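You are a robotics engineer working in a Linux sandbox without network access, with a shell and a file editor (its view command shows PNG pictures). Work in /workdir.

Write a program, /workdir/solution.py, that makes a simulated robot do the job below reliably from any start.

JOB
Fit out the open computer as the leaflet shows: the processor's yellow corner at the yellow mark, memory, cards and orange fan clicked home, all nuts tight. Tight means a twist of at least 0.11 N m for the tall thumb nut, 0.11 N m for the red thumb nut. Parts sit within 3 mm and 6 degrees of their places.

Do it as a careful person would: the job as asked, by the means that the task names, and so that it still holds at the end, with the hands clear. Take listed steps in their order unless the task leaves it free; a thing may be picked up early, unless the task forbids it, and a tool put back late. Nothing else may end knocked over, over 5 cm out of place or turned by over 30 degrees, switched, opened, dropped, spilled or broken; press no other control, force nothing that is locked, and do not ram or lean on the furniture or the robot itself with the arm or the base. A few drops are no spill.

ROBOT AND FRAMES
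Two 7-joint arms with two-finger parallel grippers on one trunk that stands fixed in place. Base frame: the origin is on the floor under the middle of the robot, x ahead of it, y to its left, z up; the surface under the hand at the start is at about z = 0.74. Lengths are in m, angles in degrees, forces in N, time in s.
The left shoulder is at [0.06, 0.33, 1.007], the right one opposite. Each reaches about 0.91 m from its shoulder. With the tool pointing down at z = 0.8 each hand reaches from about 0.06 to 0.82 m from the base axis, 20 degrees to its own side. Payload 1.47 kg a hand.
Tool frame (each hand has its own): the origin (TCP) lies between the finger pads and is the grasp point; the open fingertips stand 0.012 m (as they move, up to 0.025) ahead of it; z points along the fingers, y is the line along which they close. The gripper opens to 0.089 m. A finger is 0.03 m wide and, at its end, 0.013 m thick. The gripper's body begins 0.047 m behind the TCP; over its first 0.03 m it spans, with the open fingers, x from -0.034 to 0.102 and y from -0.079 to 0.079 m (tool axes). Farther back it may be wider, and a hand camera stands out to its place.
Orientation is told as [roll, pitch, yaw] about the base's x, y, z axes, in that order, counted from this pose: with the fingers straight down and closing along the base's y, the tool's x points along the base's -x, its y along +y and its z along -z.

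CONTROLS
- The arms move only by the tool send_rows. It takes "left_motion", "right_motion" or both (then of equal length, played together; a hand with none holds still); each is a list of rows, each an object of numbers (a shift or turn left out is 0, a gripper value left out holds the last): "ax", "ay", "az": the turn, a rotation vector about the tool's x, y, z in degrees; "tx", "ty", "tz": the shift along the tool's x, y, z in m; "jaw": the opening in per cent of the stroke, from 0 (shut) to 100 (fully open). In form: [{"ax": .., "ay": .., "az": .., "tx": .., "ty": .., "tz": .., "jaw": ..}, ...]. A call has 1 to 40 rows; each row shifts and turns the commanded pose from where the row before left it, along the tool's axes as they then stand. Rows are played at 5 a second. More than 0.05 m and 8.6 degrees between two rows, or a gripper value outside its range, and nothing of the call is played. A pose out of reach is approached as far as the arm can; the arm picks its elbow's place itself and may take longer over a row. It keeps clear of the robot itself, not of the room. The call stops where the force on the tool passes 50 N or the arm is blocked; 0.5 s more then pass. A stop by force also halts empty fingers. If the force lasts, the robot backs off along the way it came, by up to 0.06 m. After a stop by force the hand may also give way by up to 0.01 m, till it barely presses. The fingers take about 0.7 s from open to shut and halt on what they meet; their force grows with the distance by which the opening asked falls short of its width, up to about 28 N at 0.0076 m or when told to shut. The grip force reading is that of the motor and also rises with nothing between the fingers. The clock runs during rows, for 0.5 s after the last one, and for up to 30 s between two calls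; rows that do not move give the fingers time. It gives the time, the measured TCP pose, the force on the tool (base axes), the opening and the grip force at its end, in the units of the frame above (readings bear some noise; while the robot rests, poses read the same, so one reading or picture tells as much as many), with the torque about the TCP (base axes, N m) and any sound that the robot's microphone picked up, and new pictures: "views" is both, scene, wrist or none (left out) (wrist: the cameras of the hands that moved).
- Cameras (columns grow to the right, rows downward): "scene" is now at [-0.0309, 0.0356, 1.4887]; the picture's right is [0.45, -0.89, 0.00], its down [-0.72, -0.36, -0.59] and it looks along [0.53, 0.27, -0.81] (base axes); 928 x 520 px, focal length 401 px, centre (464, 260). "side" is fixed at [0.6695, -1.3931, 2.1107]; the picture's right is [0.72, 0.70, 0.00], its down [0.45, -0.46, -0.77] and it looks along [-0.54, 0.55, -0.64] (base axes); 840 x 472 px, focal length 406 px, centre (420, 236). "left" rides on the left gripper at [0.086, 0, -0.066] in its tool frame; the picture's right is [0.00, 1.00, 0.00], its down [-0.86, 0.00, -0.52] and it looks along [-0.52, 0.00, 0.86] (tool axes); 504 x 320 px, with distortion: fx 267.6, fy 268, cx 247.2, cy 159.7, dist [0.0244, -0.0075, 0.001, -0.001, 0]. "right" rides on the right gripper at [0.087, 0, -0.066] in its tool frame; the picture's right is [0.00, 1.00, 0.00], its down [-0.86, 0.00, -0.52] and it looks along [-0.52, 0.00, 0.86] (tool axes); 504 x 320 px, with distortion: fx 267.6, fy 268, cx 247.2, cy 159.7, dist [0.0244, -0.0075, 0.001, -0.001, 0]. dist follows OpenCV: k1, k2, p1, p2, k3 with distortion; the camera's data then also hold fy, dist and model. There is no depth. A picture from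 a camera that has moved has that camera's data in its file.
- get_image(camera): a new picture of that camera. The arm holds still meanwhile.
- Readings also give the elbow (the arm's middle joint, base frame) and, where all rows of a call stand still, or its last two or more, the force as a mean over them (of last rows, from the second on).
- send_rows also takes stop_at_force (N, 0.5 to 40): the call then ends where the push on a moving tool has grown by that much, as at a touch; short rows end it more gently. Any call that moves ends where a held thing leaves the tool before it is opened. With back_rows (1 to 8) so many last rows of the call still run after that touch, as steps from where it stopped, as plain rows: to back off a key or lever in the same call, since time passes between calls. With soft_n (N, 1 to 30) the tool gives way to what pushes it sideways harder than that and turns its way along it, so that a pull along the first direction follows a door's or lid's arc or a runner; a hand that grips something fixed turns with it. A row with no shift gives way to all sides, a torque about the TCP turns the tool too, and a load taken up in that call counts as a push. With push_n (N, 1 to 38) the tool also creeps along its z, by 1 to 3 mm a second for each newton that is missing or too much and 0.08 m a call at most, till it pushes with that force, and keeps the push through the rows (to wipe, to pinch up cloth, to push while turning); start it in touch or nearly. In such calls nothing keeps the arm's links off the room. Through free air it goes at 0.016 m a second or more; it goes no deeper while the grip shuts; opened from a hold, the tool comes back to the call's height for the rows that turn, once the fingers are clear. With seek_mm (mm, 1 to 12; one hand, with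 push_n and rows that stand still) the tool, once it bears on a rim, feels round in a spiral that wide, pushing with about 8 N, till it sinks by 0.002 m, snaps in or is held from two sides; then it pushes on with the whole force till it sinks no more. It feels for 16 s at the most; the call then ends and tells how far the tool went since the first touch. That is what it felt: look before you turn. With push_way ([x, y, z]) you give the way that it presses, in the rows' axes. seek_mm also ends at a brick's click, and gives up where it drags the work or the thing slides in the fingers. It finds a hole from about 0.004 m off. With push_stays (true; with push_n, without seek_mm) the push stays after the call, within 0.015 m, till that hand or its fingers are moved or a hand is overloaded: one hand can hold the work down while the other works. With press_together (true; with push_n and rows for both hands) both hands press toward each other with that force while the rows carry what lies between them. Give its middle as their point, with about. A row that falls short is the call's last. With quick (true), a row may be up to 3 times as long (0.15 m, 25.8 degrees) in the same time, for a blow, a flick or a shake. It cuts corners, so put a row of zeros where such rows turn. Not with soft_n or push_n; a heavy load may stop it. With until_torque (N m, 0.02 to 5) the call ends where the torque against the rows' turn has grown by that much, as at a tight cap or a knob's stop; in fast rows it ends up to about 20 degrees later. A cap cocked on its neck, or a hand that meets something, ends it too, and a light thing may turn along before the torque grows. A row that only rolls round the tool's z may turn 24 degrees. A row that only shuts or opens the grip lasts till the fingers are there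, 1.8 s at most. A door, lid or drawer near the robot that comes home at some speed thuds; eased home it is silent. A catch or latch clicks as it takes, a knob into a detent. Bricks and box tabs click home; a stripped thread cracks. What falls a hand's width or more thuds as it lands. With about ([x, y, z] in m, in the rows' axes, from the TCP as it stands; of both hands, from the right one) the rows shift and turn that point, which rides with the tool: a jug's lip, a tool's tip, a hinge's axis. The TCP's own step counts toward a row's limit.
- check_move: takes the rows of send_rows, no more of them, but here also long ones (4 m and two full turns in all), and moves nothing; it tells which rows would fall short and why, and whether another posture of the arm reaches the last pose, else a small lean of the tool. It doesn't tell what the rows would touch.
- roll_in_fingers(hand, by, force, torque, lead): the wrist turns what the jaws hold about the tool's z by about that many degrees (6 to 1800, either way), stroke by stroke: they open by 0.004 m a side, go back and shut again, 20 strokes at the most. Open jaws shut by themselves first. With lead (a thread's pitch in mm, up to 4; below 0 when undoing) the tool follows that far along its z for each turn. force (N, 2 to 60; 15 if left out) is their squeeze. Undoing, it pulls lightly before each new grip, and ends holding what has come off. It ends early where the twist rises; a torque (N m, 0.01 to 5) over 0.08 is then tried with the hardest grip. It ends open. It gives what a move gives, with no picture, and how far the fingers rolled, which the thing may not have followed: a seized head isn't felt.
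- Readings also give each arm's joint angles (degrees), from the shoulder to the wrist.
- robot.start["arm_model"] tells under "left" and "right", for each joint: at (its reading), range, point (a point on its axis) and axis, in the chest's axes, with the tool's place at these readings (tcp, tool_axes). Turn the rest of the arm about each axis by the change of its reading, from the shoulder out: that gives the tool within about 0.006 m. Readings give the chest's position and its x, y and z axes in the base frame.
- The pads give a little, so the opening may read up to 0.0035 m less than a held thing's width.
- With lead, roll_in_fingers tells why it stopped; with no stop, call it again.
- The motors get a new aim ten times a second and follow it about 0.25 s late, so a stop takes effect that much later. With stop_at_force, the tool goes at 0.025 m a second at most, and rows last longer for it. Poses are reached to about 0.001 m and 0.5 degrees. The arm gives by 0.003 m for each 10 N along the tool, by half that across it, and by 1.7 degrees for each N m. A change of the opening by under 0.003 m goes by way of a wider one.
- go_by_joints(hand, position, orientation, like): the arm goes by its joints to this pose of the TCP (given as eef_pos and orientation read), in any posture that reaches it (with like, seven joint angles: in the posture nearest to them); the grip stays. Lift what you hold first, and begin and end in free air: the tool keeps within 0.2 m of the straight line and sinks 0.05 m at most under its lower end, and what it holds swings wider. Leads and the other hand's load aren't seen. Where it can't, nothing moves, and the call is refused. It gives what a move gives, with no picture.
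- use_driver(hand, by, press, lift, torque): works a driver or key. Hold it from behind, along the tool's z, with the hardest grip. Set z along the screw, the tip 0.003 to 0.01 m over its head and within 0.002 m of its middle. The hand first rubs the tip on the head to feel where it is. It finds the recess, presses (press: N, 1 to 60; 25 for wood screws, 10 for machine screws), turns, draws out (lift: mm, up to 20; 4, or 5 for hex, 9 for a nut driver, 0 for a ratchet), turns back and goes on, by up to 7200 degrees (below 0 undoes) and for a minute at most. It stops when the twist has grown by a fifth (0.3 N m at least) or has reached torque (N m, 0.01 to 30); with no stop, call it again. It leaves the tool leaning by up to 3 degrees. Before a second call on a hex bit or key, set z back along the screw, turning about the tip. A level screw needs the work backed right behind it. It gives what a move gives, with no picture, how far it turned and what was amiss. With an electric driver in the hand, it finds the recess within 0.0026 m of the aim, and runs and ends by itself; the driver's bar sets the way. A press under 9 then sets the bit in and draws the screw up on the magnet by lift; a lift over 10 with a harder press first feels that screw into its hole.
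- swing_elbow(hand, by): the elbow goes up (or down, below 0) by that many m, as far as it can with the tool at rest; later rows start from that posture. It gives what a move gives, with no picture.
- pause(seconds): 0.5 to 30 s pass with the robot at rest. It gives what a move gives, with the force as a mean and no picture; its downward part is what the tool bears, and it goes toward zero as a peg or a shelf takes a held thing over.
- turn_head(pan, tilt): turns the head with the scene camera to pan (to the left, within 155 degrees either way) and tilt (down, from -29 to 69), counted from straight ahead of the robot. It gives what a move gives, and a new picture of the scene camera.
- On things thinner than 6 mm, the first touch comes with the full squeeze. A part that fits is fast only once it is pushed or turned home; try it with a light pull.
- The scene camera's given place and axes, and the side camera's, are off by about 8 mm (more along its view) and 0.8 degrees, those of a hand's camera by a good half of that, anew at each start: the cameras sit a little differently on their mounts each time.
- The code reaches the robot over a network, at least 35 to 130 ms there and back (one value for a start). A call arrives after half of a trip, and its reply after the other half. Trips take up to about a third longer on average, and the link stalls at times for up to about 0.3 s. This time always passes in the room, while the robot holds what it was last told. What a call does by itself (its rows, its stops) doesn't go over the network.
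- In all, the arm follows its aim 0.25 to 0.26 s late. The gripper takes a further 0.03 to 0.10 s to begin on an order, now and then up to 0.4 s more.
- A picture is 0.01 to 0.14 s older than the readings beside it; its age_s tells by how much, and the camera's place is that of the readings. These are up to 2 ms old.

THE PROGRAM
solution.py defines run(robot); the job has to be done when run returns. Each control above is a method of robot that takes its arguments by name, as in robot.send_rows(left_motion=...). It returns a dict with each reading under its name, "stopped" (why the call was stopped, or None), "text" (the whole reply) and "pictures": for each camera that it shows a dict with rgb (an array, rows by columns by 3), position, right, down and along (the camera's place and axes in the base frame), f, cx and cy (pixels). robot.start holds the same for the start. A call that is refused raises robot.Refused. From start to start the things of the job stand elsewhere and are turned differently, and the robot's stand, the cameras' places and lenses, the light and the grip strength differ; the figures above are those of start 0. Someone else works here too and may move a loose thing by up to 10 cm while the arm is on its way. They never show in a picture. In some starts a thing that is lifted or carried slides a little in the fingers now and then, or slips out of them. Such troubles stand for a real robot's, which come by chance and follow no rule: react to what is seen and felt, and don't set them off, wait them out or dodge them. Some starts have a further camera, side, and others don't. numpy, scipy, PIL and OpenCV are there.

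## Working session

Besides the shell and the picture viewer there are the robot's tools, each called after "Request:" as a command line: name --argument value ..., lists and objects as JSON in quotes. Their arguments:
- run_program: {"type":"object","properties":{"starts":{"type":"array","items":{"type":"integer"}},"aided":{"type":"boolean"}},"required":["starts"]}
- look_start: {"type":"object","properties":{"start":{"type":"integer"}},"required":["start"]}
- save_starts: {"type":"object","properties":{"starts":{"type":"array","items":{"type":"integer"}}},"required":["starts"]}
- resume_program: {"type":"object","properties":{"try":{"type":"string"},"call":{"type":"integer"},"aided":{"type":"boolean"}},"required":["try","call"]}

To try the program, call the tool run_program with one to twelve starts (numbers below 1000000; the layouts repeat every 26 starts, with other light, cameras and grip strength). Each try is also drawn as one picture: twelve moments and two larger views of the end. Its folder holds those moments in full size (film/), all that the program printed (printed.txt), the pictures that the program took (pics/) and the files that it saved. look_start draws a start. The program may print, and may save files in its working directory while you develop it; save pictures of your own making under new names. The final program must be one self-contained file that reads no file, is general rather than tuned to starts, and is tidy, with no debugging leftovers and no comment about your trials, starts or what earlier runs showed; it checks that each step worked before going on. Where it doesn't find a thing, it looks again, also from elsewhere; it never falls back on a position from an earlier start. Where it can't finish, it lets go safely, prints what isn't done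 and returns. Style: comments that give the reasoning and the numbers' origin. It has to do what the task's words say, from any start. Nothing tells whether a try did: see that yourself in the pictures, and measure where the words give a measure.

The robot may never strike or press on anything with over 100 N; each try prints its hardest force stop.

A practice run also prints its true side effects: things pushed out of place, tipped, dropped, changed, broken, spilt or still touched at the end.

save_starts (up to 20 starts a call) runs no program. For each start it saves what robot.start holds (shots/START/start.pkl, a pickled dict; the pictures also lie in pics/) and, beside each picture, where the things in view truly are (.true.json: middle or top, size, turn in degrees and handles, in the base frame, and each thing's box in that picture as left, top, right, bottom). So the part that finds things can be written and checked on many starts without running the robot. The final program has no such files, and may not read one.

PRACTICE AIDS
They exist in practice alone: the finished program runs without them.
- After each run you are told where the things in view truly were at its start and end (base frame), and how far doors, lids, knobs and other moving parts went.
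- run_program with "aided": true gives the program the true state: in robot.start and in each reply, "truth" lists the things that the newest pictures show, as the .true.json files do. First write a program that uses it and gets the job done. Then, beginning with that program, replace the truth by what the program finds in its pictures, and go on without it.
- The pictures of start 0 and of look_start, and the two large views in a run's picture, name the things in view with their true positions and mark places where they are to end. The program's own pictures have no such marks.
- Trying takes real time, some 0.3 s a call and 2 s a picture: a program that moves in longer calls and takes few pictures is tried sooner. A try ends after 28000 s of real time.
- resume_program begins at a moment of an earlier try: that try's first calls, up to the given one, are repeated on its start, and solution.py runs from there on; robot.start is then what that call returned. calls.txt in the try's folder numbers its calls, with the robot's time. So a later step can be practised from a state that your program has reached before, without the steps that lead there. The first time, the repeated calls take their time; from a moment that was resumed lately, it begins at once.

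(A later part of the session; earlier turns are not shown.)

```bash
cd /workdir && cat src/00_head.py src/10_geometry.py src/20_models.py
```

```text
"""Fit out the open computer as its leaflet shows.

Every thing on the table has a model made of a few coloured solids.  The hand
cameras are calibrated on the case, the models are fitted to their pictures, and
the same models keep the grippers clear of everything.  Each part is then taken
home in a loop of look, plan, act and check, so a part that was moved, has slid
or has fallen is simply found and planned for again.

Lengths are in mm and poses are 4 x 4 matrices; only class Hand speaks to the
robot, in its metres.
"""
import heapq
import itertools

import cv2
import numpy as np
from scipy.spatial.transform import Rotation

cv2.setNumThreads(1)
TABLE = 740.0  # height of the table top, from the task
X, Y, Z = np.eye(3)
RANDOM = np.random.default_rng(0)
# ------------------------------------------------------------------ geometry

def pose(position=(0, 0, 0), turn=(0, 0, 0)):
    """Pose(s) from position(s) and rotation vector(s) in degrees."""
    position, turn = np.broadcast_arrays(np.asarray(position, float), np.asarray(turn, float))
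    T = np.zeros(position.shape[:-1] + (4, 4))
    rotation = Rotation.from_rotvec(turn.reshape(-1, 3).copy(), degrees=True)
    T[..., :3, :3] = rotation.as_matrix().reshape(turn.shape[:-1] + (3, 3))
    T[..., :3, 3] = position
    T[..., 3, 3] = 1
    return T


def spin(axis, degrees):
    return pose(turn=np.multiply.outer(degrees, axis))


def frame(z, y, position=(0, 0, 0)):
    """The pose whose z and y axes are the given perpendicular unit vectors."""
    T = pose(position)
    T[:3, :3] = np.column_stack([np.cross(y, z), y, z])
    return T


def inverse(T):
    out = T.copy()
    out[..., :3, :3] = np.swapaxes(T[..., :3, :3], -1, -2)
    out[..., :3, 3] = -np.einsum('...ji,...j->...i', T[..., :3, :3], T[..., :3, 3])
    return out


def apply(T, points):
    """Points (n, 3) carried by one pose or by each of a stack of poses."""
    return points @ np.swapaxes(T[..., :3, :3], -1, -2) + T[..., None, :3, 3]


def shifted(T, by):
    out = T.copy()
    out[..., :3, 3] += by
    return out


def nudged(T, step):
    """Pose(s) shifted by step[:3] and turned in place by step[3:], in base axes."""
    out = pose(turn=step[..., 3:]) @ T
    out[..., :3, 3] = T[..., :3, 3] + step[..., :3]
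    return out


def turn_of(T):
    """Rotation vector(s) of pose(s), in degrees."""
    flat = Rotation.from_matrix(T[..., :3, :3].reshape(-1, 3, 3)).as_rotvec(degrees=True)
    return flat.reshape(T.shape[:-2] + (3,))


def norm(v):
    return np.sqrt(np.einsum('...i,...i', v, v))


def unit(v):
    return v / (norm(v)[..., None] + 1e-12)


def angle(a, b):
    """Angle between unit vectors, in degrees."""
    return np.degrees(np.arccos(np.clip(np.sum(a * b, -1), -1, 1)))


BOX, ROD, WEDGE = range(3)


class Solids:
    """Boxes, rods (round about their z) and wedges (the half of a box at its -x -y corner)."""

    def __init__(self, T, half, kind, paint):
        self.T, self.half, self.kind, self.paint = T, half, kind, paint

    @staticmethod
    def join(many):
        return Solids(*(np.concatenate([getattr(s, name) for s in many])
                        for name in ('T', 'half', 'kind', 'paint')))

    def __getitem__(self, which):
        return Solids(self.T[which], self.half[which], self.kind[which], self.paint[which])

    def __len__(self):
        return len(self.half)

    def at(self, T):
        return Solids(T @ self.T, self.half, self.kind, self.paint)

    def corners(self):
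        signs = np.array(list(itertools.product((-1, 1), repeat=3)))
        return apply(self.T, signs * self.half[:, None])

    def contain(self, points):
        """Whether each point lies inside any of the solids."""
        p = apply(inverse(self.T), points) / self.half[:, None]
        kind = self.kind[:, None]
        return ((np.abs(p).max(-1) < 1) & ((kind != ROD) | (norm(p[..., :2]) < 1))
                & ((kind != WEDGE) | (p[..., 0] + p[..., 1] < 0))).any(0)


def cast(rays, solids):
    """Depth and index (-1 for none) of the first solid on each ray (x, y, 1) from the origin."""
    depth, index = np.full(len(rays), 1e6), np.full(len(rays), -1)
    if not len(rays):
        return depth, index
    # Only rays within the bounds of a solid's projected corners are tested against it.
    corners = solids.corners()
    ahead = corners[..., 2] > 1
    flat = corners[..., :2] / np.maximum(corners[..., 2:], 1)
    low, high = flat.min(1).astype(np.float32), flat.max(1).astype(np.float32)
    x, y = rays[:, 0].astype(np.float32), rays[:, 1].astype(np.float32)
    near = np.flatnonzero(ahead.any(1) & (low[:, 0] < x.max()) & (high[:, 0] > x.min())
                          & (low[:, 1] < y.max()) & (high[:, 1] > y.min()))
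    low, high = low[near], high[near]
    s, r = np.nonzero((x > low[:, :1]) & (x < high[:, :1]) & (y > low[:, 1:]) & (y < high[:, 1:]))
    s = near[s]
    # In a solid's own frame, scaled to the unit cube, a ray is o + t d.
    back = (inverse(solids.T)[:, :3] / solids.half[:, :, None]).transpose(1, 2, 0)
    o = back[:, 3][:, s]
    d = back[:, 0][:, s] * x[r] + back[:, 1][:, s] * y[r] + back[:, 2][:, s] + 1e-12
    middle, reach = -o / d, 1 / np.abs(d)
    enter, leave = (middle - reach).max(0), (middle + reach).min(0)
    k = np.flatnonzero(solids.kind[s] == ROD)
    a = d[0, k] ** 2 + d[1, k] ** 2
    b = -(o[0, k] * d[0, k] + o[1, k] * d[1, k]) / a
    root = np.sqrt(np.maximum(b * b - (o[0, k] ** 2 + o[1, k] ** 2 - 1) / a, 0))
    enter[k], leave[k] = np.maximum(enter[k], b - root), np.minimum(leave[k], b + root)
    k = np.flatnonzero(solids.kind[s] == WEDGE)
    slope = d[0, k] + d[1, k]
    cut = -(o[0, k] + o[1, k]) / slope
    enter[k] = np.where(slope < 0, np.maximum(enter[k], cut), enter[k])
    leave[k] = np.where(slope > 0, np.minimum(leave[k], cut), leave[k])
    k = np.flatnonzero((enter < leave) & (enter > 0))
    np.minimum.at(depth, r[k], enter[k])
    k = k[enter[k] == depth[r[k]]]
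    index[r[k]] = s[k]
    return depth, index


def clearance(moving, poses, fixed, sweep=(0, 0, 0), enough=30.0):
    """For each pose, the gap between `moving` put there and `fixed` (below 0: overlap).

    All solids count as boxes, and `moving` is smeared along its `sweep` vector (base axes).
    The gap is the widest along the 15 separating axes, and is told up to `enough`.
    """
    poses = poses.reshape(-1, 4, 4)
    out = np.full(len(poses), float(enough))
    sweep = np.broadcast_to(np.asarray(sweep, float) / 2, (len(poses), 3))
    T = poses[:, None] @ moving.T
    centre = T[..., :3, 3] + sweep[:, None]
    extent = np.einsum('pmij,mj->pmi', np.abs(T[..., :3, :3]), moving.half) + np.abs(sweep[:, None])
    other = np.einsum('fij,fj->fi', np.abs(fixed.T[:, :3, :3]), fixed.half) + enough
    near = np.ones(centre.shape[:2] + (len(fixed),), bool)
    for i in range(3):
        near &= np.abs(centre[..., i, None] - fixed.T[:, i, 3]) < extent[..., i, None] + other[:, i]
    pairs = np.argwhere(near)
    for first in range(0, len(pairs), 20000):  # in pieces, to bound the memory
        p, m, f = pairs[first:first + 20000].T
        into = np.swapaxes(fixed.T[f, :3, :3], 1, 2)
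        R = (into @ T[p, m, :3, :3]).transpose(1, 2, 0)
        c = np.einsum('nij,nj->in', into, centre[p, m] - fixed.T[f, :3, 3])
        s = np.einsum('nij,nj->in', into, sweep[p])
        a, b, A = fixed.half[f].T, moving.half[m].T, np.abs(R)
        gap = np.maximum((np.abs(c) - np.abs(s) - a - (A * b).sum(1)).max(0),
                         (np.abs((R * c[:, None]).sum(0)) - np.abs((R * s[:, None]).sum(0))
                          - b - (A * a[:, None]).sum(0)).max(0))
        for i, j in itertools.product(range(3), repeat=2):
            u, v, x, y = (i + 1) % 3, (i + 2) % 3, (j + 1) % 3, (j + 2) % 3
            wide = (np.abs(c[v] * R[u, j] - c[u] * R[v, j]) - np.abs(s[v] * R[u, j] - s[u] * R[v, j])
                    - a[u] * A[v, j] - a[v] * A[u, j] - b[x] * A[i, y] - b[y] * A[i, x])
            length = np.hypot(R[u, j], R[v, j])
            gap = np.maximum(gap, np.where(length > 0.05, wide / np.maximum(length, 0.05), -1e6))
        np.minimum.at(out, p, gap)
    return out
# -------------------------------------------------------------------- models
# All sizes were measured in the hand cameras' pictures.  A part's frame has its origin in
# the middle of the part and, when the part is home, the axes of the case.

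# A paint looks different where it faces up and where it faces sideways, so it has two shades.
SHADES, SIDE = 30, 1
(ANY, CLOTH, GREEN, BLUE, RED, YELLOW, ORANGE, WOOD, BLACK, DARK, METAL, WHITE, TEAL, GOLD,
 PRINT) = range(0, SHADES, 2)


def box(paint, x, y, z, kind=BOX):
    """Each extent is (from, to), or one number for that much to either side of 0."""
    ends = np.array([sorted(e) if np.ndim(e) else (-e, e) for e in (x, y, z)], float)
    return Solids(pose(ends.mean(1))[None], np.diff(ends).T / 2, np.array([kind]), np.array([paint]))


def rod(paint, radius, x, y, z):
    """The one coordinate that is given as (from, to) names the axis."""
    axis = [np.ndim(e) for e in (x, y, z)].index(1)
    solid = box(paint, radius, radius, np.ptp((x, y, z)[axis]) / 2, ROD)
    return solid.at(pose([np.mean(e) for e in (x, y, z)], (90 * Y, 90 * X, 0 * Z)[axis]))


def tray(paint, x, y, z, wall):
    """Four walls, given by their outer faces."""
    return Solids.join([box(paint, (x[0], x[0] + wall), y, z), box(paint, (x[1] - wall, x[1]), y, z),
                        box(paint, x, (y[0], y[0] + wall), z), box(paint, x, (y[1] - wall, y[1]), z)])


def edges_of(half, kind):
    """Points and directions along the edges of one solid, about 4 mm apart."""
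    if kind == ROD:
        turn = np.linspace(0, 2 * np.pi, int(8 + half[0]), endpoint=False)
        c, s = np.cos(turn), np.sin(turn)
        return [np.column_stack([c * half[0], s * half[0], 0 * c + z, -s, c, 0 * c])
                for z in (-half[2], half[2])]
    ring = [(-1, -1), (1, -1), (1, 1), (-1, 1)] if kind == BOX else [(-1, -1), (1, -1), (-1, 1)]
    lines = [((*a, z), (*b, z)) for a, b in zip(ring, ring[1:] + ring[:1]) for z in (-1, 1)]
    out = []
    for a, b in half * np.array(lines + [((*a, -1), (*a, 1)) for a in ring]):
        count = int(min(norm(b - a) / 4 + 0.3, 20))
        share = (np.arange(count)[:, None] + 1) / (count + 1)
        out.append(np.hstack([a + share * (b - a), np.tile(unit(b - a), (count, 1))]))
    return out


def skin_of(solids, count):
    """Points spread evenly over the outside: places, normals, paints and the area of each."""
    faces = 4 * solids.half.prod(1, keepdims=True) / solids.half
    pick = np.searchsorted(np.cumsum(faces) / faces.sum(), RANDOM.random(20 * count))
    which, axis = np.divmod(pick, 3)
    normal = np.eye(3)[axis] * RANDOM.choice((-1, 1), (len(pick), 1))
    p = np.where(normal != 0, normal, RANDOM.uniform(-1, 1, normal.shape))
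    curved = (solids.kind[which] == ROD) & (axis < 2)
    p[curved, :2] = normal[curved, :2] = unit(p[curved, :2])
    R = solids.T[which, :3, :3]
    normal = np.einsum('nij,nj->ni', R, normal)
    p = np.einsum('nij,nj->ni', R, p * solids.half[which]) + solids.T[which, :3, 3]
    keep = np.flatnonzero(solids.contain(p - 0.02 * normal) & ~solids.contain(p + 0.02 * normal))
    area = 2 * faces.sum() * len(keep) / len(p)
    # Farthest-point thinning spreads them much more evenly than chance would.
    spots, chosen = np.hstack([p, 5 * normal])[keep], [0]
    gap = norm(spots - spots[0])
    while len(chosen) < min(count, len(keep)):
        chosen.append(gap.argmax())
        gap = np.minimum(gap, norm(spots - spots[chosen[-1]]))
    keep = keep[chosen]
    return p[keep], normal[keep], solids.paint[which[keep]], area / len(keep)


class Model:
    """The solids of a thing, with sample points on their edges and on their outside."""

    def __init__(self, name, solids, points=160, loose=True):
        self.name, self.solids, self.loose = name, Solids.join(solids), loose
        edges = [np.vstack(edges_of(h, k)) for h, k in zip(self.solids.half, self.solids.kind)]
        self.edge_point = np.vstack([apply(T, e[:, :3]) for T, e in zip(self.solids.T, edges)])
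        self.edge_way = np.vstack([e[:, 3:] @ T[:3, :3].T for T, e in zip(self.solids.T, edges)])
        self.skin, self.normal, self.paint, self.area = skin_of(self.solids, points)
        self.shades = np.union1d(self.paint, self.paint + SIDE)
        self.corners = self.solids.corners().reshape(-1, 3)
        self.radius = norm(self.corners).max()
        # Turned about its first solid, which is its most striking one, it looks much the same.
        pivot = pose(self.solids.T[0, :3, 3])
        turns = [0 * Z, 180 * Z, 180 * X, 180 * Y, 90 * Z, -90 * Z, 90 * X, -90 * X]
        self.lookalikes = pivot @ pose(turn=turns[:8 if loose else 2]) @ inverse(pivot)


def fitting(paint, x, y, top):
    """A glossy block on the board; its sides mirror the board's green."""
    return Solids.join([box(GREEN, x, y, (12, top - 2)), box(paint, x, y, (top - 2, top))])


SOCKET = (-81, 7.6)
CASE = Model('case', [
    box(METAL, (-165.5, 153), 135, (0, 7)),
    box(GREEN, (-162.5, 36.2), (-126, 76.2), (7, 11.7)),
    *(box(METAL, (-165.5, 153), (133.3 * s, 135.2 * s), (7, 25.2)) for s in (-1, 1)),
    box(METAL, (-165.5, -163.8), 135.2, (7, 93.6)),
    box(BLACK, (153, 165), 134.5, (0, 93.6)),
    Solids.join([
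        box(BLACK, 22.4, 22.4, (12, 14)), box(GOLD, 16.35, 16.35, (14, 14.2)),
        *(box(BLACK, (11, 22.2), (20, 22.2), (12, 19)).at(spin(Z, a)) for a in (0, 90, 180, 270)),
        *(box(BLACK, (20, 22.2), (11, 22.2), (12, 19)).at(spin(Z, a)) for a in (0, 90, 180, 270)),
        *(rod(paint, 2.3, x, 0, z) for x in (-50, 50) for paint, z in ((GREEN, (12, 31)), (METAL, (31, 33))))
    ]).at(pose((*SOCKET, 0))),
    box(YELLOW, (-115.5, -97.3), (-26.8, -8.7), (11.7, 12.2), WEDGE),
    *(rod(paint, 2.6, -111 + 12 * k, 55.8, z) for k in range(6) for paint, z in ((GREEN, (12, 20)), (METAL, (20, 21)))),
    *(fitting(BLUE, (x - 4.55, x + 4.55), (-62.6, 77.7), 18.5) for x in (-1.7, 22.3)),
    fitting(WHITE, (-126.7, -35.2), (-73.2, -64.2), 18.4),
    fitting(WHITE, (-126.7, -97.3), (-117.3, -108.3), 18.4),
    fitting(DARK, (-20.2, 14), (-115.5, -86.4), 17.8),
    fitting(METAL, (-163.8, -152.2), (-41.3, 60.5), 29.5),
    *(tray(BLACK, (40.7, 148), (y - 8.4, y + 8.4), (7, 32), 2.6) for y in (45.7, 69.7, 93.7)),
    *(tray(BLACK, (105.3, 137.4), (y - 33.7, y + 33.7), (7, 27.2), 2.8) for y in (-16.4, -92.9)),
    *(rod(METAL, radius, 66.3, y, z) for y in (21.5, 117.9) for radius, z in ((4.4, (7, 77)), (2.5, (77, 93)))),
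    tray(METAL, (-160, -1.7), (77.8, 126), (7, 24), 3)], points=700, loose=False)

PROCESSOR = Model('processor', [
    box(GREEN, 19, 19, (-2.25, -0.75)), box(METAL, 16.5, 16.5, (-0.75, 2.25)),
    box(YELLOW, (-16.3, -3.8), (-16.3, -3.8), (2, 2.3), WEDGE)])
SINK = Model('heat sink', [
    box(METAL, 27, 27, (-11, 17.6)), box(METAL, 60, 9, (-12.5, -10.5)), box(ORANGE, 18, 18, (-17.5, -12.5)),
    *(rod(BLACK, 2.6, x, 0, (-12.55, -10.45)) for x in (-50, 50))])
TALL_NUT = Model('tall thumb nut', [
    rod(GOLD, 8.7, 0, 0, (12, 23)), rod(GOLD, 5.1, 0, 0, (-23.5, 12)), rod(BLACK, 2.5, 0, 0, (-23.55, -22))])
RED_NUT = Model('red thumb nut', [
    rod(RED, 10.5, 0, 0, (-0.6, 9.5)), rod(RED, 6.6, 0, 0, (-10, -0.6)), rod(BLACK, 2.5, 0, 0, (-10.05, -9))])
TOP_FAN = Model('orange fan', [box(BLACK, 29.7, 29.7, (-9.5, 9.2)), rod(ORANGE, 27, 0, 0, (0, 9.4))])
MEMORY = Model('memory stick', [
    box(BLUE, 3.1, 66.2, (-9, 16.5)), box(GREEN, 0.8, 66.2, (-16.5, -9)),
    box(WHITE, 3.15, 20.5, (-3, 9.8))])
GRAPHICS = Model('graphics card', [
    box(RED, (-72, 73), (4.8, 6.4), (-24.6, 27.7)), box(GOLD, (-33.9, 49.1), (4.8, 6.4), (-32, -24.6)),
    box(METAL, (-73, -72), (-8.7, 8), (-24.6, 32)), box(RED, (-42, 52), (-8.3, 4.8), (-20, 24.6)),
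    rod(BLACK, 18.5, 4.7, (-8.4, 0), 2)])
NETWORK = Model('network card', [
    box(GREEN, (-35.5, 36.5), (4.8, 6.4), (-24.6, 28)), box(GOLD, (2, 23.2), (4.8, 6.4), (-32, -24.6)),
    box(METAL, (-36.5, -35.5), (-8.7, 8), (-24.6, 32)), box(DARK, (-1.9, 24), (-1.6, 4.8), (-2.4, 23.3)),
    box(METAL, (-35.5, -17.7), (-7.8, 4.8), (-12.3, 1.2))])
CASE_FAN = Model('case fan', [box(BLACK, 12.2, 29.5, 29.6), rod(METAL, 11.5, (-12.4, 12.4), 0, 0)])
DISK = Model('disk drive', [
    box(METAL, 50, 4.7, 35), box(WHITE, 36, 4.75, (-20, 13)), box(TEAL, 36, 4.75, (13, 25))])
BAR = Model('clamp bar', [box(YELLOW, 9, 60, 5), *(rod(BLACK, 2.8, 0, y, (-5.05, 5.05)) for y in (-48.2, 48.2))])
SUPPLY = Model('power supply', [box(DARK, 74.8, 20, 41), box(WHITE, 35.5, 20.05, (-12.7, 27))])

RACK = Model('rack', [
    box(WOOD, 143.5, (-84, 77), (0, 10.5)),
    *(box(WOOD, (x - 4.5, x + 4.5), 70, (10, 18.5)) for x in (-125.5, -83.5)),
    *(box(WOOD, (x - 8, x + 8), (46 * s, 63 * s), (10, 30)) for x in (-125.5, -83.5) for s in (-1, 1)),
    box(WOOD, (-46, -37), (-19, 15), (10, 18.5)), box(WOOD, (-57, -38), (42, 53), (10, 19)),
    box(WOOD, (-4, 5), 48, (10, 18.5)), box(WOOD, (-14, -6), 41, (10, 23)),
    *(box(WOOD, (x - 8.5, x + 8.5), 54, (10, 25.7)) for x in (42.3, 84.3, 126.3))], points=300, loose=False)
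PEG_BOARD = Model('peg board', [box(WOOD, 110, 24.8, (0, 9.7)), box(WOOD, (75, 95.5), 10, (9.7, 18))], loose=False)
LEAFLET = Model('leaflet', [
    box(WHITE, (0, 4), 209, (4, 340)).at(spin(Y, 30)), box(PRINT, (-0.1, 1), 200, (13, 330)).at(spin(Y, 30)),
    box(WHITE, (0, 180), 209, (0, 4))], points=400, loose=False)
# Where parts normally stand in the rack; a search begins there as well as everywhere else.
RACK_SLOTS = {MEMORY: pose([(-125.5, 0, 28.5), (-83.5, 0, 28.5)]), NETWORK: pose([(-47, 11, 44)], -90 * Z),
              GRAPHICS: pose([(-5, 7.5, 44)], -90 * Z), DISK: pose([(x, 0, 47) for x in (42.5, 84.5, 126.5)], 90 * Z)}


def fingertip(width):
    """How far the fingertips stand ahead of the TCP; they swing on 55 mm links."""
    return np.sqrt(55 ** 2 - (width / 2 - 9.035) ** 2) - 30.039


def fingers(width):
    y, tip = width / 2, fingertip(width)
    one = Solids.join([box(ANY, 16, (y, y + 6), (tip - 41, tip)), box(ANY, 9, (y, y + 12.5), (tip - 41, tip - 5)),
                       box(ANY, 15, (y, y + 17), (tip - 52, tip - 38)),
                       box(ANY, 15, (y, y + 30), (tip - 70, tip - 52))])
    return Solids.join([one, one.at(spin(Z, 180))])


PALM = Solids.join([box(ANY, (-27, 36), 51, (-155, -47)), box(ANY, 8, 85, (-90, -44)),
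                    box(ANY, (-57, -27), 17, (-120, -84)), rod(ANY, 42, 0, 0, (-270, -155))])
CAMERA = Solids.join([box(ANY, (73, 111), 21, (-100, -67)), box(ANY, (36, 90), 17, (-128, -95))])
```

```bash
cd /workdir && cat src/25_colours.py src/30_views.py src/35_fit.py src/40_search.py
```

```text
# -------------------------------------------------------------------- colours
PALETTE = [
    (CLOTH, 1.00, (-0.18, 0.11, 4.84), (0.02, 0.02, 0.24)),
    (CLOTH + SIDE, 1.00, (-0.18, 0.11, 4.83), (0.02, 0.02, 0.23)),
    (GREEN, 0.41, (-0.70, -0.47, 4.11), (0.12, 0.08, 0.28)),
    (GREEN, 0.35, (-0.98, -0.70, 4.15), (0.08, 0.08, 0.21)),
    (GREEN, 0.24, (-0.38, -0.26, 4.41), (0.17, 0.11, 0.29)),
    (GREEN + SIDE, 0.74, (-0.49, -0.57, 3.59), (0.26, 0.23, 0.33)),
    (GREEN + SIDE, 0.26, (-0.08, -0.08, 4.57), (0.07, 0.06, 0.27)),
    (BLUE, 0.49, (-0.69, 0.59, 4.48), (0.13, 0.04, 0.25)),
    (BLUE, 0.28, (-0.45, 0.49, 4.58), (0.11, 0.08, 0.31)),
    (BLUE, 0.23, (-0.68, 0.84, 3.67), (0.18, 0.14, 0.30)),
    (BLUE + SIDE, 0.61, (0.04, 0.24, 3.24), (0.17, 0.22, 0.46)),
    (BLUE + SIDE, 0.39, (-0.53, 0.66, 3.74), (0.28, 0.17, 0.43)),
    (RED, 1.00, (1.21, -0.21, 4.29), (0.15, 0.06, 0.19)),
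    (RED + SIDE, 1.00, (1.25, -0.23, 3.78), (0.26, 0.16, 0.36)),
    (YELLOW, 0.69, (0.13, -1.51, 4.88), (0.02, 0.26, 0.17)),
    (YELLOW, 0.31, (0.10, -0.82, 5.03), (0.04, 0.20, 0.18)),
    (YELLOW + SIDE, 0.52, (0.21, -0.93, 3.57), (0.12, 0.45, 0.37)),
    (YELLOW + SIDE, 0.48, (0.13, -1.30, 4.69), (0.04, 0.40, 0.34)),
    (ORANGE, 0.43, (0.96, -0.67, 4.31), (0.14, 0.16, 0.32)),
    (ORANGE, 0.39, (0.68, -0.35, 4.84), (0.07, 0.12, 0.23)),
    (ORANGE, 0.19, (1.32, -0.18, 3.28), (0.39, 0.19, 0.36)),
    (ORANGE + SIDE, 0.44, (0.94, -0.68, 4.35), (0.13, 0.15, 0.30)),
    (ORANGE + SIDE, 0.38, (0.68, -0.35, 4.83), (0.07, 0.11, 0.22)),
    (ORANGE + SIDE, 0.18, (1.28, -0.23, 3.31), (0.37, 0.22, 0.37)),
    (WOOD, 0.47, (0.22, -0.44, 4.66), (0.03, 0.07, 0.19)),
    (WOOD, 0.30, (0.28, -0.61, 4.33), (0.04, 0.08, 0.24)),
    (WOOD, 0.23, (0.44, -0.56, 3.60), (0.08, 0.16, 0.34)),
    (WOOD + SIDE, 0.51, (0.44, -0.52, 3.41), (0.11, 0.21, 0.40)),
    (WOOD + SIDE, 0.36, (0.23, -0.48, 4.29), (0.05, 0.11, 0.31)),
    (WOOD + SIDE, 0.13, (0.02, -0.08, 4.28), (0.08, 0.11, 0.31)),
    (BLACK, 0.54, (0.05, -0.08, 3.75), (0.05, 0.05, 0.37)),
    (BLACK, 0.46, (-0.01, 0.00, 4.38), (0.04, 0.04, 0.27)),
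    (BLACK + SIDE, 1.00, (-0.01, -0.03, 3.10), (0.09, 0.09, 0.51)),
    (DARK, 0.81, (-0.03, 0.02, 4.55), (0.03, 0.03, 0.30)),
    (DARK, 0.19, (0.00, -0.06, 3.93), (0.05, 0.05, 0.27)),
    (DARK + SIDE, 0.72, (-0.10, 0.04, 3.61), (0.06, 0.05, 0.47)),
    (DARK + SIDE, 0.28, (0.10, -0.17, 3.81), (0.07, 0.10, 0.45)),
    (METAL, 1.00, (-0.02, -0.04, 4.81), (0.03, 0.05, 0.34)),
    (METAL + SIDE, 0.67, (-0.06, -0.02, 4.45), (0.06, 0.08, 0.32)),
    (METAL + SIDE, 0.33, (0.24, -0.32, 3.85), (0.25, 0.16, 0.29)),
    (WHITE, 0.80, (-0.01, -0.06, 5.07), (0.03, 0.03, 0.21)),
    (WHITE, 0.20, (0.03, -0.17, 4.33), (0.04, 0.07, 0.33)),
    (WHITE + SIDE, 0.80, (0.00, -0.05, 4.78), (0.03, 0.04, 0.34)),
    (WHITE + SIDE, 0.20, (0.05, -0.13, 4.08), (0.08, 0.11, 0.36)),
    (TEAL, 0.73, (-1.16, -0.01, 3.99), (0.17, 0.03, 0.20)),
    (TEAL, 0.27, (-0.47, -0.07, 4.09), (0.27, 0.05, 0.30)),
    (TEAL + SIDE, 0.73, (-1.15, -0.01, 4.00), (0.17, 0.03, 0.20)),
    (TEAL + SIDE, 0.27, (-0.47, -0.07, 4.09), (0.27, 0.05, 0.30)),
    (GOLD, 0.48, (0.19, -1.26, 4.57), (0.03, 0.14, 0.17)),
    (GOLD, 0.30, (0.25, -1.64, 4.50), (0.03, 0.14, 0.18)),
    (GOLD, 0.22, (0.01, -0.66, 4.54), (0.14, 0.13, 0.38)),
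    (GOLD + SIDE, 0.72, (0.16, -1.21, 3.99), (0.09, 0.24, 0.23)),
    (GOLD + SIDE, 0.28, (0.01, -0.52, 4.20), (0.06, 0.25, 0.23)),
]
CLOTH_COLOUR = np.array([100, 122, 138.0])  # pictures are balanced so that the table has this colour


def features(rgb):
    """Log red over green, log blue over green and log brightness; the 10 tames the grain of the dark."""
    c = np.log(rgb + 10.0)
    return np.stack([c[..., 0] - c[..., 1], c[..., 2] - c[..., 1], np.log(rgb.mean(-1) + 10.0)], -1)


def likelihoods():
    """For each of 64 ** 3 colours and each shade: log of how much likelier it is there than anywhere."""
    levels = np.arange(64, dtype=np.float32) * 4 + 1.5
    f = features(np.stack(np.meshgrid(levels, levels, levels, indexing='ij'), -1).reshape(-1, 3))
    density = np.full((SHADES, len(f)), 1e-4, np.float32)
    for shade, share, mean, spread in PALETTE:
        density[shade] += share / np.prod(spread) * (1 + norm((f - mean) / spread) ** 2 / 8) ** -5.5
    density[:CLOTH] = density[CLOTH:PRINT].mean(0)
    density[PRINT:] = density[GREEN:PRINT].max(0) / 3  # the leaflet has pictures of every part
    return np.log(0.98 * density / density[ANY] + 0.02).T.astype(np.float16, order='C')


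LIKE = likelihoods()


def colour_codes(rgb):
    c = np.clip(rgb, 0, 255).astype(np.int32) >> 2
    return c[..., 0] << 12 | c[..., 1] << 6 | c[..., 2]
# --------------------------------------------------------------------- seeing

class Thing:
    """A model and where it is: in the base frame or, while a hand holds it, in that tool's."""

    def __init__(self, model, T=None):
        self.model, self.T, self.hand = model, T, None

    def place(self, tools):
        return self.T if self.hand is None else tools[self.hand] @ self.T


def solids_of(things):
    """The solids of those things that lie in a known place."""
    return Solids.join([t.model.solids.at(t.T) for t in things if t.T is not None and t.hand is None])


class View:
    """One picture of a hand camera, freed of distortion, with both tools as they then stood."""

    def __init__(self, picture, hand, tools, grippers, mount):
        self.hand, self.tools, self.grippers, self.mount = hand, tools, grippers, mount
        self.focal = np.array([picture['f'], picture['fy']])
        self.centre = np.array([picture['cx'], picture['cy']])
        K = np.diag([*self.focal, 1.0])
        K[:2, 2] = self.centre
        self.size = np.array(picture['rgb'].shape[1::-1])
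        maps = cv2.initUndistortRectifyMap(K, np.array(picture['dist']), None, K, tuple(self.size), cv2.CV_32FC1)
        self.rgb = cv2.remap(np.ascontiguousarray(picture['rgb']), *maps, cv2.INTER_CUBIC,
                             borderMode=cv2.BORDER_REPLICATE)
        self.gain = np.ones(3)

    @property
    def camera(self):
        return self.tools[self.hand] @ self.mount

    def project(self, points):
        """Pixels of points given in the camera's frame."""
        return points[..., :2] / np.maximum(points[..., 2:], 1) * self.focal + self.centre

    def inside(self, pixels, border=0):
        return ((pixels >= border) & (pixels <= self.size - 1 - border)).all(-1)

    def may_show(self, middle, radius):
        """Whether a ball in the camera's frame reaches into the picture."""
        slack = radius * self.focal[0] / np.maximum(middle[..., 2:], 1)
        return (middle[..., 2] > 20) & self.inside(self.project(middle), -slack)

    def scene(self, things):
        """The solids of the things and grippers in the camera's frame, and whose each one is."""
        many = [t.model.solids.at(t.place(self.tools)) for t in things] + [self.grippers]
        return Solids.join(many).at(inverse(self.camera)), np.repeat(range(len(many)), list(map(len, many)))

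    def rays(self, pixels):
        return np.column_stack([(pixels - self.centre) / self.focal, np.ones(len(pixels))])

    def render(self, pixels, solids):
        """Depth, index and shade of the solid at each pixel."""
        rays, back = self.rays(pixels), inverse(solids.T)
        depth, hit = cast(rays, solids)
        p = (np.einsum('nij,nj->ni', back[hit, :3, :3], rays * depth[:, None]) + back[hit, :3, 3]) / solids.half[hit]
        normal = p * ((np.abs(p) > 0.999) | ((solids.kind[hit] == ROD) & (np.abs(p[:, 2]) < 0.999))[:, None] * (X + Y > 0))
        up = np.einsum('ni,ni->n', normal, (back[:, :3, :3] @ self.camera[2, :3])[hit])
        return depth, hit, np.where(hit < 0, ANY, solids.paint[hit] + (up < 0.55))

    def grid(self, step):
        """Every step-th pixel: its place and its colour as the camera gave it."""
        pixels = np.stack(np.meshgrid(*(np.arange(0, n, step) for n in self.size)), -1)
        return pixels.reshape(-1, 2), self.rgb[::step, ::step].reshape(-1, 3).astype(float)


def balance(views):
    """Gains that give the table its standard colour: it is the commonest blue-grey ahead of the robot."""
    found = []
    for view in views:
        pixels, colours = view.grid(4)
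        rays = view.rays(pixels) @ view.camera[:3, :3].T
        spots = view.camera[:3, 3] + rays * (TABLE - view.camera[2, 3]) / np.minimum(rays[:, 2:], -1e-3)
        f = features(colours)
        found.append(colours[(np.abs(spots[:, :2] - (600, 330)) < (200, 430)).all(1)
                             & (np.abs(f - (-0.18, 0.08, 4.7)) < (0.15, 0.14, 0.9)).all(1)])
    found = np.vstack(found)
    tint = features(found)[:, :2]
    return CLOTH_COLOUR / np.median(found[norm(tint - np.median(tint, 0)) < 0.04], 0)
def outline(view, thing, solids, owner):
    """The thing's edges that show in the view between two shades: points, normals and the shades."""
    model, T = thing.model, inverse(view.camera) @ thing.place(view.tools)
    points, ways = [apply(T, model.edge_point)], [model.edge_way @ T[:3, :3].T]
    rods = model.solids[model.solids.kind == ROD].at(T)
    axis, middle, radius = rods.T[:, :3, 2], rods.T[:, :3, 3], rods.half[:, :1]
    side = np.cross(axis, middle)
    sine = np.minimum(radius / (norm(side)[:, None] + 1e-9), 1)
    for sign, share in itertools.product((-1, 1), (-0.8, -0.4, 0, 0.4, 0.8)):  # where sight grazes a rod
        out = sign * np.sqrt(1 - sine ** 2) * unit(side) + sine * np.cross(axis, unit(side))
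        points.append(middle + radius * out + share * rods.half[:, 2:] * axis)
        ways.append(axis)
    points, ways = np.vstack(points), np.vstack(ways)
    pixels = view.project(points)
    along = view.project(points + 0.1 * ways) - pixels
    keep = np.flatnonzero((points[:, 2] > 20) & view.inside(pixels, 6)
                          & (norm(along) * points[:, 2] > 0.025 * view.focal[0]))
    keep = keep[cast(view.rays(pixels[keep]), solids)[0] > points[keep, 2] - 0.7]
    points, pixels, normals = points[keep], pixels[keep], unit(along[keep])[:, ::-1] * (1, -1)
    probes = pixels + np.array([-0.3, -1.8, 0.3, 1.8])[:, None, None] * normals
    _, hit, shades = (a.reshape(4, -1) for a in view.render(probes.reshape(-1, 2), solids))
    keep = ((shades[0] == shades[1]) & (shades[2] == shades[3]) & (shades[0] != shades[2])
            & (np.append(owner, -1)[hit] != owner[-1]).all(0))
    return apply(inverse(T), points[keep]), normals[keep], shades[::2, keep]


def find_edges(view, pixels, normals, shades, reach):
    """How far along each normal, up to `reach` pixels, the picture has that edge, and how clearly."""
    steps = np.arange(-reach - 3, reach + 4)
    line = pixels[:, None] + steps[:, None] * normals[:, None]
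    aside = normals[:, None, ::-1] * (1, -1)
    colour = sum(cv2.remap(view.rgb, (line + k * aside).astype(np.float32), None, cv2.INTER_LINEAR,
                           borderMode=cv2.BORDER_REPLICATE) * (view.gain / 3) for k in (-1, 0, 1))
    slope = norm(colour[:, 2:] - colour[:, :-2])[:, 1:-1]
    codes = colour_codes(colour)
    lean = np.clip(LIKE[codes, shades[0][:, None]].astype(float) - LIKE[codes, shades[1][:, None]], -3, 3)
    change = (lean[:, :-6] + lean[:, 1:-5] - lean[:, 5:-1] - lean[:, 6:]) / 2
    before, peak, after = slope[:, :-2], slope[:, 1:-1], slope[:, 2:]
    clear = ((peak >= before) & (peak > after)) * peak ** 2 / (peak ** 2 + 15 ** 2) / (1 + np.exp(1.5 - change))
    pick = np.arange(len(pixels)), (clear / (1 + (steps[3:-3] / reach) ** 2)).argmax(1)
    fraction = (after - before)[pick] / (2 * (2 * peak - before - after)[pick] + 1e-6)
    return steps[3:-3][pick[1]] + np.clip(fraction, -0.5, 0.5), clear[pick]


LOOSE = np.array([10, 10, 10, 10, 10, 10.0])
LEVEL = np.array([10, 10, 0.01, 0.002, 0.002, 10])
READING = 0.55  # scatter of a position reading, measured


def fit(things, views, others, spreads=None, reaches=(6, 4, 3, 2), shaky=False, calibrate=False):
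    """Move the things until their edges lie on those in the views (Gauss-Newton).

    `spreads` tell how far each thing may be from where it now is (mm and degrees).  With
    `shaky` each view may shift by the noise of its reading, and with `calibrate` the
    camera's mount is fitted too.  Returns each thing's share of edges that were met.
    """
    count, first = len(things), [t.T for t in things]
    known = things + [t for t in others if t not in things and t.T is not None]
    spread = np.concatenate([*(spreads or [LOOSE] * count), [5, 5, 5, 1, 1, 1] if calibrate else [1e-4] * 6,
                             [READING if shaky else 1e-4] * 3 * len(views)])
    moved = np.zeros(len(spread))
    for reach in reaches:
        seen = []
        for v, view in enumerate(views):
            solids, owner = view.scene(known)
            seen += [(k, v, *outline(view, t, solids, owner)) for k, t in enumerate(things)]
        for _ in range(2):
            met, H, g = np.zeros((2, count)), np.diag(spread ** -2.0), -moved / spread ** 2
            for k, v, points, normals, shades in seen:
                if not len(points):
                    continue
                view, thing = views[v], things[k]
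                T = thing.place(view.tools)
                p = apply(inverse(view.camera) @ T, points)
                miss, clear = find_edges(view, view.project(p), normals, shades, reach)
                weight = clear / (1 + (3 * miss / reach) ** 2) ** 2
                met[:, k] += np.sum((np.abs(miss) < 1) & (clear > 0.2)), len(points)
                pull = normals * view.focal / p[:, 2:]  # pixels along the normal for each mm
                pull = np.column_stack([pull, -np.sum(pull * p[:, :2], 1) / p[:, 2]])
                world = pull @ view.camera[:3, :3].T
                own = world @ (T @ inverse(thing.T))[:3, :3]
                tool = -pull @ view.mount[:3, :3].T
                J = np.hstack([own, np.radians(np.cross(points @ thing.T[:3, :3].T, own)),
                               tool, np.radians(np.cross(p @ view.mount[:3, :3].T, tool)),
                               -world * (thing.hand != view.hand)])
                at = np.r_[6 * k:6 * k + 6, 6 * count:6 * count + 6, 6 * count + 6 + 3 * v + np.arange(3)]
                H[np.ix_(at, at)] += J.T @ (J * weight[:, None])
                g[at] += J.T @ (weight * miss)
            moved += (step := np.linalg.solve(H, g))
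            for k, thing in enumerate(things):
                thing.T = nudged(first[k], moved[6 * k:6 * k + 6])
            if calibrate:
                views[0].mount[:] = nudged(views[0].mount, step[6 * count:6 * count + 6])
            for view, shift in zip(views, step[6 * count + 6:].reshape(-1, 3)):
                view.tools[view.hand][:3, 3] += shift
    return met[0] / (met[1] + 5)
class Canvas:
    """A view at half size, painted over with the known things, to tell what is not yet explained."""

    def __init__(self, view, things):
        self.view = view
        self.pixels, colours = view.grid(2)
        self.shape = tuple((view.size[::-1] + 1) // 2)
        self.codes = colour_codes(colours * view.gain)
        solids, owner = view.scene([t for t in things if t.T is not None])
        self.depth, hit, shade = view.render(self.pixels, solids)
        self.depth[np.append(owner, -1)[hit] == owner[-1]] = 0  # nothing counts where a gripper is
        self.now = LIKE[self.codes, shade].astype(np.float32)

    def paint(self, thing, keep=False):
        """Over the pixels that the thing covers: what they gain, their likelihood and their number."""
        solids = thing.model.solids.at(inverse(self.view.camera) @ thing.place(self.view.tools))
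        corners = self.view.project(solids.corners().reshape(-1, 3))
        low, high = np.clip([corners.min(0) / 2, corners.max(0) / 2 + 1], 0, self.shape[::-1]).astype(int)
        at = np.add.outer(np.arange(low[1], high[1]) * self.shape[1], np.arange(low[0], high[0])).ravel()
        depth, hit, shade = self.view.render(self.pixels[at], solids)
        shows = (hit >= 0) & (depth < self.depth[at] + 0.5)
        at, like = at[shows], LIKE[self.codes[at[shows]], shade[shows]].astype(np.float32)
        gain = np.sum(like - self.now[at])
        if keep:
            self.depth[at], self.now[at] = depth[shows], like
        return gain, like.sum(), len(at)

    def gains(self, shades, blur):
        """For each of the shades, a blurred picture of what it would gain at each pixel."""
        return np.array([cv2.GaussianBlur(((LIKE[self.codes, p] - self.now) * (self.depth > 0)).reshape(self.shape),
                                          (0, 0), blur).ravel() for p in shades])

    def index(self, points):
        """The pixel of each point (camera's frame), and whether the point shows there."""
        pixels = self.view.project(points)
        at = ((pixels[..., 1] + 1).astype(int) >> 1) * self.shape[1] + ((pixels[..., 0] + 1).astype(int) >> 1)
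        shows = self.view.inside(pixels, 1) & (points[..., 2] > 20)
        at *= shows
        return at, shows & (points[..., 2] < self.depth[at] + 6)


def votes(canvases, shades, points):
    """For each point, the mean gain of the best of the shades over the views that show it."""
    total, count = np.zeros((2, len(points)))
    for canvas in canvases:
        at, shows = canvas.index(apply(inverse(canvas.view.camera), points))
        total += canvas.gains(shades, 1).max(0)[at] * shows
        count += shows
    return total / (count + 0.7)


def floor_grid(x, y, step=8):
    return np.stack(np.meshgrid(np.arange(*x, step), np.arange(*y, step), [TABLE], indexing='ij'), -1)[:, :, 0]


def find_table(views):
    """The table as the rectangle that holds the most of its colour."""
    grid = floor_grid((150, 1100), (-350, 1000))
    vote = votes([Canvas(v, []) for v in views], [CLOTH], grid.reshape(-1, 3)).reshape(grid.shape[:2])
    worth = np.where(vote > 0.7, 1, -0.1)
    spans = [slice(None)] * 2
    for axis in (1, 0, 1, 0):
        spans[axis] = slice(None)
        total = np.append(0, np.cumsum(worth[tuple(spans)].sum(1 - axis)))
        end = np.argmax(total - np.minimum.accumulate(total))
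        spans[axis] = slice(total[:end + 1].argmin(), end)
    top = grid[tuple(spans)]
    x, y = np.array([top[0, 0, :2] - 4, top[-1, -1, :2] + 4]).T
    return Thing(Model('table', [box(CLOTH, x, y, (TABLE - 25, TABLE))], 1), np.eye(4))


def lowest(model, T):
    """Height of the model's lowest point."""
    solids = model.solids
    up = (T[..., None, 2:3, :3] @ solids.T[:, :3, :3])[..., 0, :] * solids.half
    down = np.where(solids.kind == ROD, norm(up[..., :2]) + np.abs(up[..., 2]), np.abs(up).sum(-1))
    return (T[..., 2, :3] @ solids.T[:, :3, 3].T - down).min(-1) + T[..., 2, 3]


SIDES_UP = pose(turn=[0 * X, 180 * X, 90 * X, -90 * X, 90 * Y, -90 * Y])


def guesses(model, canvases, x, y, count):
    """Random poses, most of them at rest, about the places that have the model's paints."""
    grid = floor_grid(x, y)
    heights = np.array([4, 18, 36, 56])
    points = grid.reshape(-1, 3) + heights[:, None, None] * Z
    vote = votes(canvases, model.shades, points.reshape(-1, 3)).reshape(-1, *grid.shape[:2]).max(0)
    vote = cv2.GaussianBlur(np.maximum(vote, 0), (0, 0), 0.3 + model.radius / 50)
    chance = (vote.ravel() + 1e-6) ** 4
    turn = np.tile(np.eye(4), (count, 1, 1))
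    lift = np.zeros(count)
    if model.loose:
        turn[:count // 2] = SIDES_UP[RANDOM.integers(6, size=count // 2)]
        turn[:count // 5, :3, :3] = Rotation.random(count // 5, RANDOM).as_matrix()
        lift = RANDOM.choice([0, 0, 0, 6, 12, 12, 20, 30], count)
    T = spin(Z, RANDOM.uniform(0, 360, count)) @ turn
    spots = grid.reshape(-1, 3)[RANDOM.choice(len(chance), count, p=chance / chance.sum())]
    return shifted(T, spots + RANDOM.uniform(-4, 4, (count, 3)) * (1, 1, 0) + np.outer(lift - lowest(model, T), Z))


def rough_worth(model, poses, canvases, maps, share):
    """What each pose would gain, by a share of the model's skin points, and how well it is seen."""
    count = int(len(model.skin) * share)
    skin, normal = model.skin[:count].astype(np.float32), model.normal[:count].astype(np.float32)
    shade = np.searchsorted(model.shades, model.paint[:count]) + (poses[:, 2, :3] @ normal.T < 0.55)
    total, weight = np.zeros((2, len(poses)))
    for canvas, gains in zip(canvases, maps):
        T = (inverse(canvas.view.camera) @ poses).astype(np.float32)
        some = np.flatnonzero(canvas.view.may_show(T[:, :3, 3], model.radius))
        T = T[some]
        at, shows = canvas.index(apply(T, skin))
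        eye = inverse(T)[:, :3, 3]
        facing = np.maximum(eye @ normal.T - np.sum(skin * normal, 1), 0) / norm(eye)[:, None]
        total[some] += np.sum(gains[shade[some], at] * shows * facing, 1) * 300 / norm(eye)
        weight[some] += 300 / norm(eye) * shows.mean(1)
    sunk = np.maximum(TABLE - 3 - lowest(model, poses), 0)
    return total * np.exp(-sunk / 10), np.sqrt(weight + 1)


def worth(thing, canvases, others):
    """The exact gain of the thing, tempered by how well it is seen and by how it is borne."""
    gain, _, pixels = np.array([c.paint(thing) for c in canvases]).T
    far = np.array([norm(c.view.camera[:3, 3] - thing.T[:3, 3]) for c in canvases])
    seen = np.sum(300 / far * np.minimum(3 * pixels * far ** 2 / (np.max(pixels * far ** 2) + 1), 1))
    gap = clearance(thing.model.solids, thing.T, solids_of(others))[0]
    return np.sum(gain * far) / np.sqrt(seen + 1) * (0.85 if gap > 3 else 1)


def likeness(thing, canvases):
    """How well the pixels that the thing would cover have its colours, and are better for it."""
    gain, like, pixels = np.sum([c.paint(thing) for c in canvases], 0)
    return min(gain, like) / (pixels + 20)


def facing(thing, views, most=6):
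    """The views that show the most of the thing from the nearest."""
    shown = []
    for view in views:
        points = apply(inverse(view.camera) @ thing.place(view.tools), thing.model.skin[:40])
        points = points[(points[:, 2] > 20) & view.inside(view.project(points))]
        free = cast(points / points[:, 2:], view.grippers.at(inverse(view.camera)))[0] > points[:, 2]
        shown.append(np.sum(free / norm(points)))
    return [views[i] for i in np.argsort(shown)[::-1][:most] if shown[i] > 0]


def search(model, canvases, others, x, y, seeds=()):
    """The best place for one more thing of this model within the ranges x and y.

    Random guesses and the seeds climb uphill, ever fewer and in ever finer steps; the last
    few are fitted by their edges.  Returns the thing, its likeness and its share of edges met.
    """
    T = np.vstack([guesses(model, canvases, x, y, 3000), np.reshape(seeds, (-1, 4, 4))])
    step = np.array([1, 1, 0.6, 1, 1, 1] if model.loose else [1, 1, 0, 0, 0, 1])
    step = step * np.repeat([2 + model.radius / 15, 3 + 200 / model.radius], 3)
    for keep, rounds, blur, share, size in ((120, 4, 2, 0.3, 1), (24, 7, 1.2, 0.6, 0.6), (10, 10, 0.6, 1, 0.3)):
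        maps = [c.gains(model.shades, blur) for c in canvases]
        T = distinct(model, T[np.argsort(-np.divide(*rough_worth(model, T, canvases, maps, share)))], keep)
        if keep < 100:
            T = np.vstack([T, (T[:2, None] @ model.lookalikes[1:4]).reshape(-1, 4, 4)])
        for _ in range(rounds):
            steps = RANDOM.normal(size=(len(T), 8, 6)) * step * size * (RANDOM.random((len(T), 8, 6)) < 0.5)
            steps[:, 0] = 0
            tries = nudged(T[:, None], steps)
            value = rough_worth(model, tries.reshape(-1, 4, 4), canvases, maps, share)[0]
            T = tries[np.arange(len(T)), value.reshape(len(T), -1).argmax(1)]
    views = [c.view for c in canvases]

    def best(poses, count):
        return sorted((Thing(model, T) for T in poses), key=lambda t: -worth(t, canvases, others))[:count]

    few = best(T, 3)
    for thing in few:
        refit(thing, views, others)
    thing, = best(best([t.T for t in few], 1)[0].T @ model.lookalikes, 1)
    met = refit(thing, views, others, (3, 2))
    return thing, likeness(thing, canvases), met


def distinct(model, poses, count):
    """The first of the poses, leaving out those that all but repeat an earlier one."""
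    marks = apply(poses[:4 * count], model.skin[:4]).reshape(-1, 12)
    return poses[:4 * count][~np.tril(norm(marks[:, None] - marks) < 6, -1).any(1)][:count]


def at_rest(thing):
    """The pose nearest to the thing's own in which it rests level on the table."""
    axis = np.abs(thing.T[2, :3]).argmax() if thing.model.loose else 2
    up = thing.T[:3, axis] * np.sign(thing.T[2, axis])
    T = nudged(thing.T, np.append(0 * Z, unit(np.cross(up, Z)) * angle(up, Z)))
    return shifted(T, (TABLE - lowest(thing.model, T)) * Z)


def refit(thing, views, others, reaches=(6, 4, 3, 2)):
    """Fit one thing by its edges; one that nearly rests level on the table is taken to do so."""
    views = facing(thing, views)
    if thing.model.loose:
        met = fit([thing], views, others, reaches=reaches)[0]
        if norm(apply(thing.T, thing.model.corners) - apply(at_rest(thing), thing.model.corners)).max() > 2.5:
            return met
        reaches = (2,)
    thing.T = at_rest(thing)
    return fit([thing], views, others, [LEVEL], reaches)[0]
```

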